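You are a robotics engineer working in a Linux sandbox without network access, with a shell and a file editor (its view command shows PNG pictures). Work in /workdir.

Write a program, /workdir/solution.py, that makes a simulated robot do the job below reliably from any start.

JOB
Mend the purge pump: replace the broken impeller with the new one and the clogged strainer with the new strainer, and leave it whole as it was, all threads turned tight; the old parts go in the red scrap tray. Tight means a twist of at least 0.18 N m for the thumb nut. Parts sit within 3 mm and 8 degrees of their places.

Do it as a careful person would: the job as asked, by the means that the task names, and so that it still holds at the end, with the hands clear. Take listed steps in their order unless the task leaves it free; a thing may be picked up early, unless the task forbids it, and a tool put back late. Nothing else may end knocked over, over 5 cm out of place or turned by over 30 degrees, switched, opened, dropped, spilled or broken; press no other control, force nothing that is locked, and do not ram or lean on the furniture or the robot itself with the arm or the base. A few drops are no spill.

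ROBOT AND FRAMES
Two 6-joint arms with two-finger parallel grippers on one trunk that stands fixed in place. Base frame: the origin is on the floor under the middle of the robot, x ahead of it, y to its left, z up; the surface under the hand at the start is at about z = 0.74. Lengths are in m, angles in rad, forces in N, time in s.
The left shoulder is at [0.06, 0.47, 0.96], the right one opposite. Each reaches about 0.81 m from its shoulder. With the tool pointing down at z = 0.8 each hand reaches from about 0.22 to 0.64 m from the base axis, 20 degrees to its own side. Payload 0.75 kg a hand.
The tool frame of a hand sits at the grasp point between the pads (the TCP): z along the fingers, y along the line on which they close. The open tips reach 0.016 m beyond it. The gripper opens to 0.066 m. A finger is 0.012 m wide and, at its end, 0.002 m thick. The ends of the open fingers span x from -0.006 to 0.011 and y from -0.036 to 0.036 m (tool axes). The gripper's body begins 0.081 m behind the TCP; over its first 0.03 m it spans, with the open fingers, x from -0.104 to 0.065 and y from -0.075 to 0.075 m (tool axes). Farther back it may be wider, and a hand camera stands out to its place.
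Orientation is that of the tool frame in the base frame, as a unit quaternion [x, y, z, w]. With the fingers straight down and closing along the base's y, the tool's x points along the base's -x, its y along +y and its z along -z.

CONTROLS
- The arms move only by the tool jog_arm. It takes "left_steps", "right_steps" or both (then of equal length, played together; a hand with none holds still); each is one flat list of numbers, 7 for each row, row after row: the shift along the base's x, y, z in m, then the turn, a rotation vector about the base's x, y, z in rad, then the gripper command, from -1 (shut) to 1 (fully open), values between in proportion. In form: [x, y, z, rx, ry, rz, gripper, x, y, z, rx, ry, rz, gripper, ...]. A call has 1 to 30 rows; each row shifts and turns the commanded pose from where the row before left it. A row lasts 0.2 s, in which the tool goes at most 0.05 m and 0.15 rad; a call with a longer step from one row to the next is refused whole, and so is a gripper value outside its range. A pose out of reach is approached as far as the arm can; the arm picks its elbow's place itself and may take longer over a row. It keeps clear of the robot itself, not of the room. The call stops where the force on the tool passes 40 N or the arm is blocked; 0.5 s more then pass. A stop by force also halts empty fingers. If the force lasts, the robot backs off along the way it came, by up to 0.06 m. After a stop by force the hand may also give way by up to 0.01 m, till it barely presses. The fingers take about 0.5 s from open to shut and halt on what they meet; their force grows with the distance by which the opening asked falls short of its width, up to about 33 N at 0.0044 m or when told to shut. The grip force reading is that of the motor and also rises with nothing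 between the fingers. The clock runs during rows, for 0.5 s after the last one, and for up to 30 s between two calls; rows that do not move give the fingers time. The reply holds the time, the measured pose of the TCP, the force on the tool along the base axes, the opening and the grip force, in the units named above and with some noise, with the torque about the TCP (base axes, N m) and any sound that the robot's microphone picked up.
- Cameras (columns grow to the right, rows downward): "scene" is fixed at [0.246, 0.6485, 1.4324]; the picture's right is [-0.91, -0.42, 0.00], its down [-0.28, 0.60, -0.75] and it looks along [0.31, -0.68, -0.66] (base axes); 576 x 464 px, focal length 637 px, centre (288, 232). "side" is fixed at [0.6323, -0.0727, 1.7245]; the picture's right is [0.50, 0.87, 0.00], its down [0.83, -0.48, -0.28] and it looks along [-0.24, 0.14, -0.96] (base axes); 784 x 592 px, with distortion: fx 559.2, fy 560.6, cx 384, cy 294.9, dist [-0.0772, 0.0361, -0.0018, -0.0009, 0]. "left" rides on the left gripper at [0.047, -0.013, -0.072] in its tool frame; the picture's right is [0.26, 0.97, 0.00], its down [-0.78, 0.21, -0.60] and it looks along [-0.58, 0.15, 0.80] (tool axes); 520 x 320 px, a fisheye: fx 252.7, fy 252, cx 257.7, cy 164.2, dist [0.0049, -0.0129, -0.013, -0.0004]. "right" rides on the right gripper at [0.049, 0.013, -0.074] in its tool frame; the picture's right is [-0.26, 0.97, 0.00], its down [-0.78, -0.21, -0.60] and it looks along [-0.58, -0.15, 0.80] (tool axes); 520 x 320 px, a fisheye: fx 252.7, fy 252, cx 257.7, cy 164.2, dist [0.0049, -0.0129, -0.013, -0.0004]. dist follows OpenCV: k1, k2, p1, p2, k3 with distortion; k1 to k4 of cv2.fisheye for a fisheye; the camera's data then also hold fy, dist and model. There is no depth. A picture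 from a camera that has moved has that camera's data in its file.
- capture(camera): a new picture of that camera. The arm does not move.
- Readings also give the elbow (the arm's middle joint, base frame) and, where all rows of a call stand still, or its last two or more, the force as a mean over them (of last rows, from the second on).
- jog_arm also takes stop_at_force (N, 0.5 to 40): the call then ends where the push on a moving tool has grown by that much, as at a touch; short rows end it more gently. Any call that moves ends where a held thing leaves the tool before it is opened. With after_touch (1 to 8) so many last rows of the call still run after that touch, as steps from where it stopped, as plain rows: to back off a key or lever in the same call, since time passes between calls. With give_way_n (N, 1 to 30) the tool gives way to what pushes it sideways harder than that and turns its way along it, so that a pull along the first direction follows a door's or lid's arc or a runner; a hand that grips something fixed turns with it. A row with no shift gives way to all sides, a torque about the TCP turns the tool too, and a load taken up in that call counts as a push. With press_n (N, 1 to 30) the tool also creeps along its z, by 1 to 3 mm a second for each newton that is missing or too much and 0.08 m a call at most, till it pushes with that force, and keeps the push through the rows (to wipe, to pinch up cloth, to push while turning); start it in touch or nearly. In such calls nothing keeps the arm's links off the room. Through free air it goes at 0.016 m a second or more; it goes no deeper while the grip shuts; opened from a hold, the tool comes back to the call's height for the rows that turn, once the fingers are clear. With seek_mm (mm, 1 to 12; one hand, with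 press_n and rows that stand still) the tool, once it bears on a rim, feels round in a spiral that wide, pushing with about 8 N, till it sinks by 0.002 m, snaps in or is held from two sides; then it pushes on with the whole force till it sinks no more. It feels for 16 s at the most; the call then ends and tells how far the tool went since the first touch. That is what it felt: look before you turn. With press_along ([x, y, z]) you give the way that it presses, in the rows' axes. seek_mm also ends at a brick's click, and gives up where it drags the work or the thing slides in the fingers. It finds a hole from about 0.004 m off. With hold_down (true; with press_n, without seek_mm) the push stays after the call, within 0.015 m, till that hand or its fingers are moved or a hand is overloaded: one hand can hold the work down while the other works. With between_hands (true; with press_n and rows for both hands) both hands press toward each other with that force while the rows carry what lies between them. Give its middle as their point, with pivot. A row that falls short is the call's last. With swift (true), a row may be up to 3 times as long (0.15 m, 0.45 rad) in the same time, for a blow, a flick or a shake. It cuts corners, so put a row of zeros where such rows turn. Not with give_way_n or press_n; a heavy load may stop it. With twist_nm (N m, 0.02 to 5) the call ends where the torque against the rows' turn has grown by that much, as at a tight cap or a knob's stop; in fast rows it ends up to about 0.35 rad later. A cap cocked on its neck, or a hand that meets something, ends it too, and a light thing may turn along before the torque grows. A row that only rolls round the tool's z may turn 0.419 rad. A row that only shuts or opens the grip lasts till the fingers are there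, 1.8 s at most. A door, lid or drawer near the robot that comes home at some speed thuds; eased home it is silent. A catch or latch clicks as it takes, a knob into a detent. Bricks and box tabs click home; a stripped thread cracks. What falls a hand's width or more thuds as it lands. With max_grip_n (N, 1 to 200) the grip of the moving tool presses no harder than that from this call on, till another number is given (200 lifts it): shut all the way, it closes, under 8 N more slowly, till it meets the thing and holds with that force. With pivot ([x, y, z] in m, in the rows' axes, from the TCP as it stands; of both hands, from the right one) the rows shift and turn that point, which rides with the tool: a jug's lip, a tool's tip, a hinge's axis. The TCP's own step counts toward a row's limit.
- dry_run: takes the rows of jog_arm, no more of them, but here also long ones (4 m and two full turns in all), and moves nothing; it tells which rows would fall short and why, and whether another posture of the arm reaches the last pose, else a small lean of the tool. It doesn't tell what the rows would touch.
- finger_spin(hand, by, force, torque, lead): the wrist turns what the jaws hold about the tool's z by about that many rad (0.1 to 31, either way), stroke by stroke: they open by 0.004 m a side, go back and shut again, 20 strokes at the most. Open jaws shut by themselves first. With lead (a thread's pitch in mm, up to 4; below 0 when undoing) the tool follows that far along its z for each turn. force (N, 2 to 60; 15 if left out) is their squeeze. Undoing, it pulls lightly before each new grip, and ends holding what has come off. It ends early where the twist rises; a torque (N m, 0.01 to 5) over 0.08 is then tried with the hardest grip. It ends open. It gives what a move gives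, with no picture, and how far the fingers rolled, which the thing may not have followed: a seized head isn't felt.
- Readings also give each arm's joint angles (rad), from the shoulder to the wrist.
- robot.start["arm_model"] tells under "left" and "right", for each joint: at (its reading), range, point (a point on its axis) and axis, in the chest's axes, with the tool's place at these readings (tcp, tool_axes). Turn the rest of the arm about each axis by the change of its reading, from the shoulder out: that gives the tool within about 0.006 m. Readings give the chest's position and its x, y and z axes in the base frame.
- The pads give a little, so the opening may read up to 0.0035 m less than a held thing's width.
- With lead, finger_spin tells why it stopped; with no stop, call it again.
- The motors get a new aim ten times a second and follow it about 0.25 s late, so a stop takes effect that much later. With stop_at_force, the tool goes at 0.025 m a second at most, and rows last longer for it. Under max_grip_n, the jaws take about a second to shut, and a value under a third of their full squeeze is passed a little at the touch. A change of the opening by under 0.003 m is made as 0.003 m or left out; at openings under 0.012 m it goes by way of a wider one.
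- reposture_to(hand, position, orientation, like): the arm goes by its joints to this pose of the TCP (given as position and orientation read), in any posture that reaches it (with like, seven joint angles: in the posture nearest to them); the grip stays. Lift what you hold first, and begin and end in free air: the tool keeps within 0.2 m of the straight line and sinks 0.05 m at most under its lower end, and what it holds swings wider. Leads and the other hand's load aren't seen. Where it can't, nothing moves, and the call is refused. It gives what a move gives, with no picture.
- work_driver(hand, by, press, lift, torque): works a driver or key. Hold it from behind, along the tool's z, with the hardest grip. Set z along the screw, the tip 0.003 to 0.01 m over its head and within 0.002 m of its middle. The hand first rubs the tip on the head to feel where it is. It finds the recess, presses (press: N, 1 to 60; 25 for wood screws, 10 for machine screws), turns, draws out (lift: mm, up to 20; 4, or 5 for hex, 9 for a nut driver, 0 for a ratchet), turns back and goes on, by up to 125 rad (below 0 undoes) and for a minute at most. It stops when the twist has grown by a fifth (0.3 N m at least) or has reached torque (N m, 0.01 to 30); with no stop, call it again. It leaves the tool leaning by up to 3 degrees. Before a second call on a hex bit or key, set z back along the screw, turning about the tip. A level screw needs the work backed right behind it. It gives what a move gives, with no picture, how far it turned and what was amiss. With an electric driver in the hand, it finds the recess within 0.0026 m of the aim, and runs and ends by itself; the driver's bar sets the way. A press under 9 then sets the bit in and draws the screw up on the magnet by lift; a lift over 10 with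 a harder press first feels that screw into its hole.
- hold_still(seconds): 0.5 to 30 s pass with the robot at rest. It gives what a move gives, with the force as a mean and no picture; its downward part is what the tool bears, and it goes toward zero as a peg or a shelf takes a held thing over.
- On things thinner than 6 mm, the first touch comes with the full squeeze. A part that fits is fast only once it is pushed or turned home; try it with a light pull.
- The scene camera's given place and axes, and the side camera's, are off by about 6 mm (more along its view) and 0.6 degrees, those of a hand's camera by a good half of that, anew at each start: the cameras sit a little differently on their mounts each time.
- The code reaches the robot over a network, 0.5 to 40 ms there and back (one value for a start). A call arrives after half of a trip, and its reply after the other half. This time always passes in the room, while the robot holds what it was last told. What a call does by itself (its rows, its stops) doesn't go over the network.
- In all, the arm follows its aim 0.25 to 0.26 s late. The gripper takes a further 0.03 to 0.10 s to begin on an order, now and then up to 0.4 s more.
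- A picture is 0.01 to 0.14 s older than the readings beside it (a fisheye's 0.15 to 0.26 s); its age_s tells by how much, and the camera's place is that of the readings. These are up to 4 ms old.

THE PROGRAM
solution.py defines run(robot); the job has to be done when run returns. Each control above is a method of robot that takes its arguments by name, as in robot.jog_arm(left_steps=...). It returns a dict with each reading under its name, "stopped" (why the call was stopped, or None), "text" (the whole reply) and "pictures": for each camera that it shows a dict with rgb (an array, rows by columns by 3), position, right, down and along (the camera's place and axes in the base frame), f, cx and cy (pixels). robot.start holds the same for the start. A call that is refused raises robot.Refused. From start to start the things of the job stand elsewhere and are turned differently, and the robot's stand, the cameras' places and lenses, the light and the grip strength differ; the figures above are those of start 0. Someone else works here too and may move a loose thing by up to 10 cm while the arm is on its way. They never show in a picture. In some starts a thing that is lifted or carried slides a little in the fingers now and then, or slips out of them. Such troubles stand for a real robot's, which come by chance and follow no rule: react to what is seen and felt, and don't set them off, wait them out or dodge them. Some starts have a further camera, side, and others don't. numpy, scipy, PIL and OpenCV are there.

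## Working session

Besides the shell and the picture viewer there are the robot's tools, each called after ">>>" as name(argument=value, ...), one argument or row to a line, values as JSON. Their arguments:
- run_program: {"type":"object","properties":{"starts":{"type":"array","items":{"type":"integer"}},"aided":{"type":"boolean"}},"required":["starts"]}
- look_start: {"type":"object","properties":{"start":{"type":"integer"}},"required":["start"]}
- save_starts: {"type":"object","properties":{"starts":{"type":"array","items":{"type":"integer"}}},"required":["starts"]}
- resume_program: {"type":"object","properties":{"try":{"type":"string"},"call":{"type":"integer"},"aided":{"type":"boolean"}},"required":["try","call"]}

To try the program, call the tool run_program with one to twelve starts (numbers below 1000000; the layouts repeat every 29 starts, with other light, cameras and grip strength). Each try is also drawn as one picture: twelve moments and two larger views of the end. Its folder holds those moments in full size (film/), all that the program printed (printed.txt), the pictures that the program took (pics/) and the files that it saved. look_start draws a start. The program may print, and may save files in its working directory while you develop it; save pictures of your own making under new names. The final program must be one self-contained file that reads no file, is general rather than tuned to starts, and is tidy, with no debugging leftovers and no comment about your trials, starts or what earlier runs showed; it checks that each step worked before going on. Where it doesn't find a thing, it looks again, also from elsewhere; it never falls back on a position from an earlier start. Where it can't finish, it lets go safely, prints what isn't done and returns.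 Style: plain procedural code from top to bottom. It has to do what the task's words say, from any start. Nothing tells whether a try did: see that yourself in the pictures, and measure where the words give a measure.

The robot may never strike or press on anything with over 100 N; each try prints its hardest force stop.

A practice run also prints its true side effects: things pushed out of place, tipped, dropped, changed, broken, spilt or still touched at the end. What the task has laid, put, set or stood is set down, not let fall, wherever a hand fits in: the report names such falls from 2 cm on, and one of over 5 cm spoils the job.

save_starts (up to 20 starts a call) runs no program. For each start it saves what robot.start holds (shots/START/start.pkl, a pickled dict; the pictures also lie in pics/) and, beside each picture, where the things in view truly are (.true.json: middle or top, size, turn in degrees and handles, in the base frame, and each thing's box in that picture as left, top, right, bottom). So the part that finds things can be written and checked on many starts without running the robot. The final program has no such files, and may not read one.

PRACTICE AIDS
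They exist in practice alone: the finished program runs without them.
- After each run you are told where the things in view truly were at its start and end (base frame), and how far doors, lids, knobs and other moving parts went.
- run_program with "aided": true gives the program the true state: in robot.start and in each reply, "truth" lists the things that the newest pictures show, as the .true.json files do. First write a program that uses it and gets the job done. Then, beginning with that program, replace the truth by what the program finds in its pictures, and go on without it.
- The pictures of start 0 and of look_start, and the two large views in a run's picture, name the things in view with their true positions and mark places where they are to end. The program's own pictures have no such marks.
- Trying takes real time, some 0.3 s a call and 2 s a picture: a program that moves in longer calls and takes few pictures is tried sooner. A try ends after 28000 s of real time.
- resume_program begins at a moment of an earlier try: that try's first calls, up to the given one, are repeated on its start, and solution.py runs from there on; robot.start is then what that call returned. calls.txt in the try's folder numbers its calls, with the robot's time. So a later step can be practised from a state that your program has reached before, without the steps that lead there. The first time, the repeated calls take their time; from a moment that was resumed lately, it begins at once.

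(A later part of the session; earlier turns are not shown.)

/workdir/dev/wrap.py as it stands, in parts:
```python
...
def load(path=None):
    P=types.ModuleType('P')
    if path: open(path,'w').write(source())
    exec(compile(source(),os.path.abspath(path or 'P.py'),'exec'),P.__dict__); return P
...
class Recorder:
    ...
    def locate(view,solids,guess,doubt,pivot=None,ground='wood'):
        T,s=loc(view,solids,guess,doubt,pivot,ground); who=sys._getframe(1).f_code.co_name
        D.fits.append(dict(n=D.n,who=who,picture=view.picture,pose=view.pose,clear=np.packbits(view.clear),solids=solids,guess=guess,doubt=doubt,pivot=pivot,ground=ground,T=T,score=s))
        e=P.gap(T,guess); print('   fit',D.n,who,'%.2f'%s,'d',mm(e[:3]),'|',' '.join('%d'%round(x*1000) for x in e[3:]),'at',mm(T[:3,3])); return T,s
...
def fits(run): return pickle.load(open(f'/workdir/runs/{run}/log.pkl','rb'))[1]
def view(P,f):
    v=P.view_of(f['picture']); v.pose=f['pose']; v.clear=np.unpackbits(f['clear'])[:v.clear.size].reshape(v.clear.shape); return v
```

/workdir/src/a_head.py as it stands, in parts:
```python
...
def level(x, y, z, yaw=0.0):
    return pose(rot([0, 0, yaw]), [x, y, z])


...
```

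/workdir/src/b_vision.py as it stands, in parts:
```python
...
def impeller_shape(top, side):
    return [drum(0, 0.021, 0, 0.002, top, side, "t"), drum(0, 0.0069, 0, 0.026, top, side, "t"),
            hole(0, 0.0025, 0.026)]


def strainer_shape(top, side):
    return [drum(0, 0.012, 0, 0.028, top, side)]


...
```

View /workdir/v/a.png

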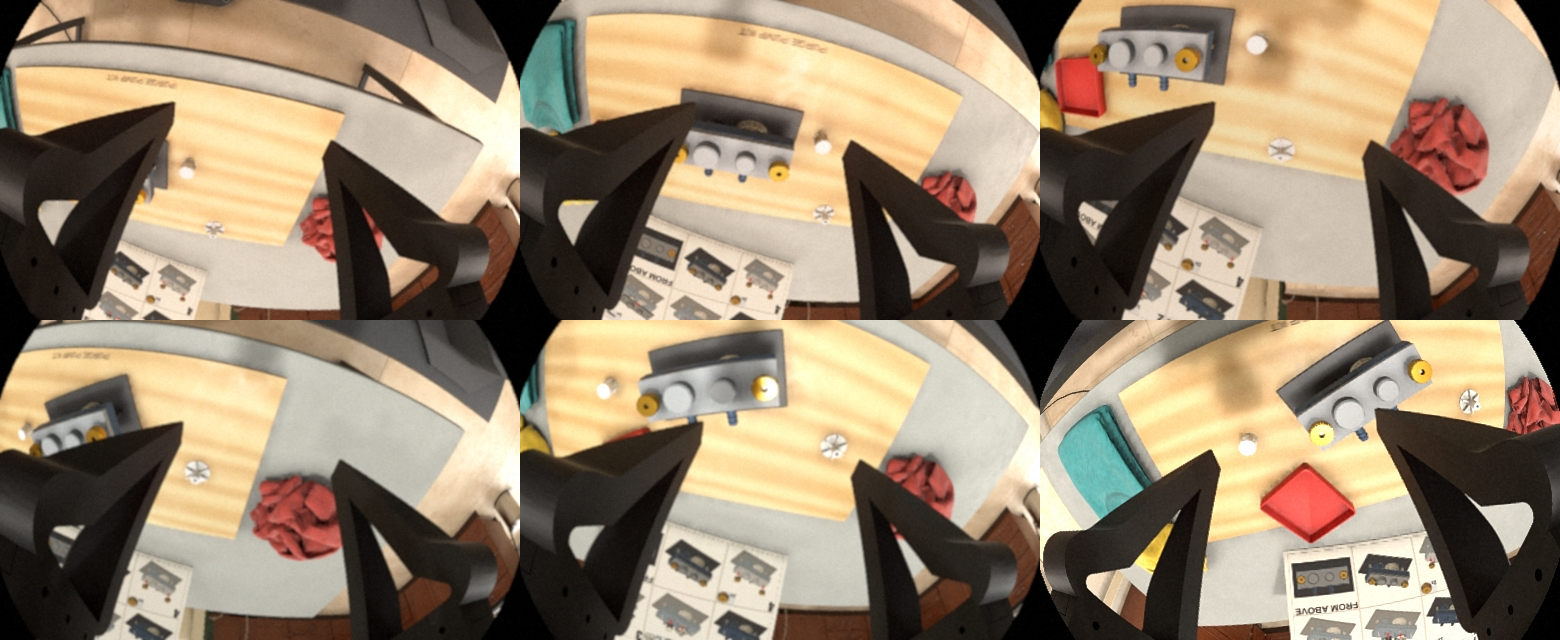

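```bash
cd /workdir; cat > dev/cross.py <<'E'
import sys; sys.path.insert(0,'/workdir/dev')
from wrap import *
import collections
P=load(); S={'imp':P.impeller_shape('white','ivory'),'str':P.strainer_shape('white','ivory'),'nut':P.NUT,'oimp':P.impeller_shape('brown','grime'),'ostr':P.strainer_shape('brown','grime')}
R=collections.defaultdict(list); rng=np.random.default_rng(0)
for r in sorted(glob.glob('runs/0*/log.pkl')):
    try: F=fits(r.split('/')[1])
    except Exception: continue
    for f in F:
        if not isinstance(f,dict) or f.get('who')!='find' or f['doubt'][0]<.005: continue
        k={3:'imp',1:'str',2:'nut',5:'cov'}[len(f['solids'])]; v=view(P,f)
        if k=='cov':
            for nm,G in (('cov',np.eye(4)),('flip',P.level(-.058,0,0,np.pi))): R[k,nm].append(P.locate(v,f['solids'],f['T']@G,[.01,.01,.0012,.005,.005,.08])[1])
            continue
        g=P.level(*rng.uniform(-.012,.012,2),0)@f['T']
        for nm,sh in S.items():
            T,s=P.locate(v,sh,g,[.01,.01,.0012,.005,.005,.001]); R[k,nm].append(s)
            if nm==k and np.linalg.norm(T[:3,3]-f['T'][:3,3])>.003: print('off',r,k,s)
            R['empty',nm].append(P.locate(v,sh,P.level(0,.06,0)@f['T'],[.006,.006,.0012,.005,.005,.001])[1])
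for k,v in sorted(R.items()): print(k,len(v),'%.2f %.2f %.2f'%(min(v),np.median(v),max(v)))
E
python3 dev/cross.py
```

```text
('cov', 'cov') 6 0.78 0.82 0.89
('cov', 'flip') 6 0.51 0.56 0.60
('empty', 'imp') 7 0.03 0.10 0.19
('empty', 'nut') 7 0.00 0.09 0.28
('empty', 'oimp') 7 0.04 0.10 0.13
('empty', 'ostr') 7 0.00 0.12 0.20
('empty', 'str') 7 0.00 0.06 0.28
('imp', 'imp') 1 0.77 0.77 0.77
('imp', 'nut') 1 0.30 0.30 0.30
('imp', 'oimp') 1 0.51 0.51 0.51
('imp', 'ostr') 1 0.23 0.23 0.23
('imp', 'str') 1 0.30 0.30 0.30
('nut', 'imp') 5 0.15 0.18 0.21
('nut', 'nut') 5 0.59 0.63 0.67
('nut', 'oimp') 5 0.19 0.25 0.26
('nut', 'ostr') 5 0.36 0.48 0.50
('nut', 'str') 5 0.23 0.28 0.41
('str', 'imp') 1 0.13 0.13 0.13
('str', 'nut') 1 0.51 0.51 0.51
('str', 'oimp') 1 0.12 0.12 0.12
('str', 'ostr') 1 0.17 0.17 0.17
('str', 'str') 1 0.73 0.73 0.73
```

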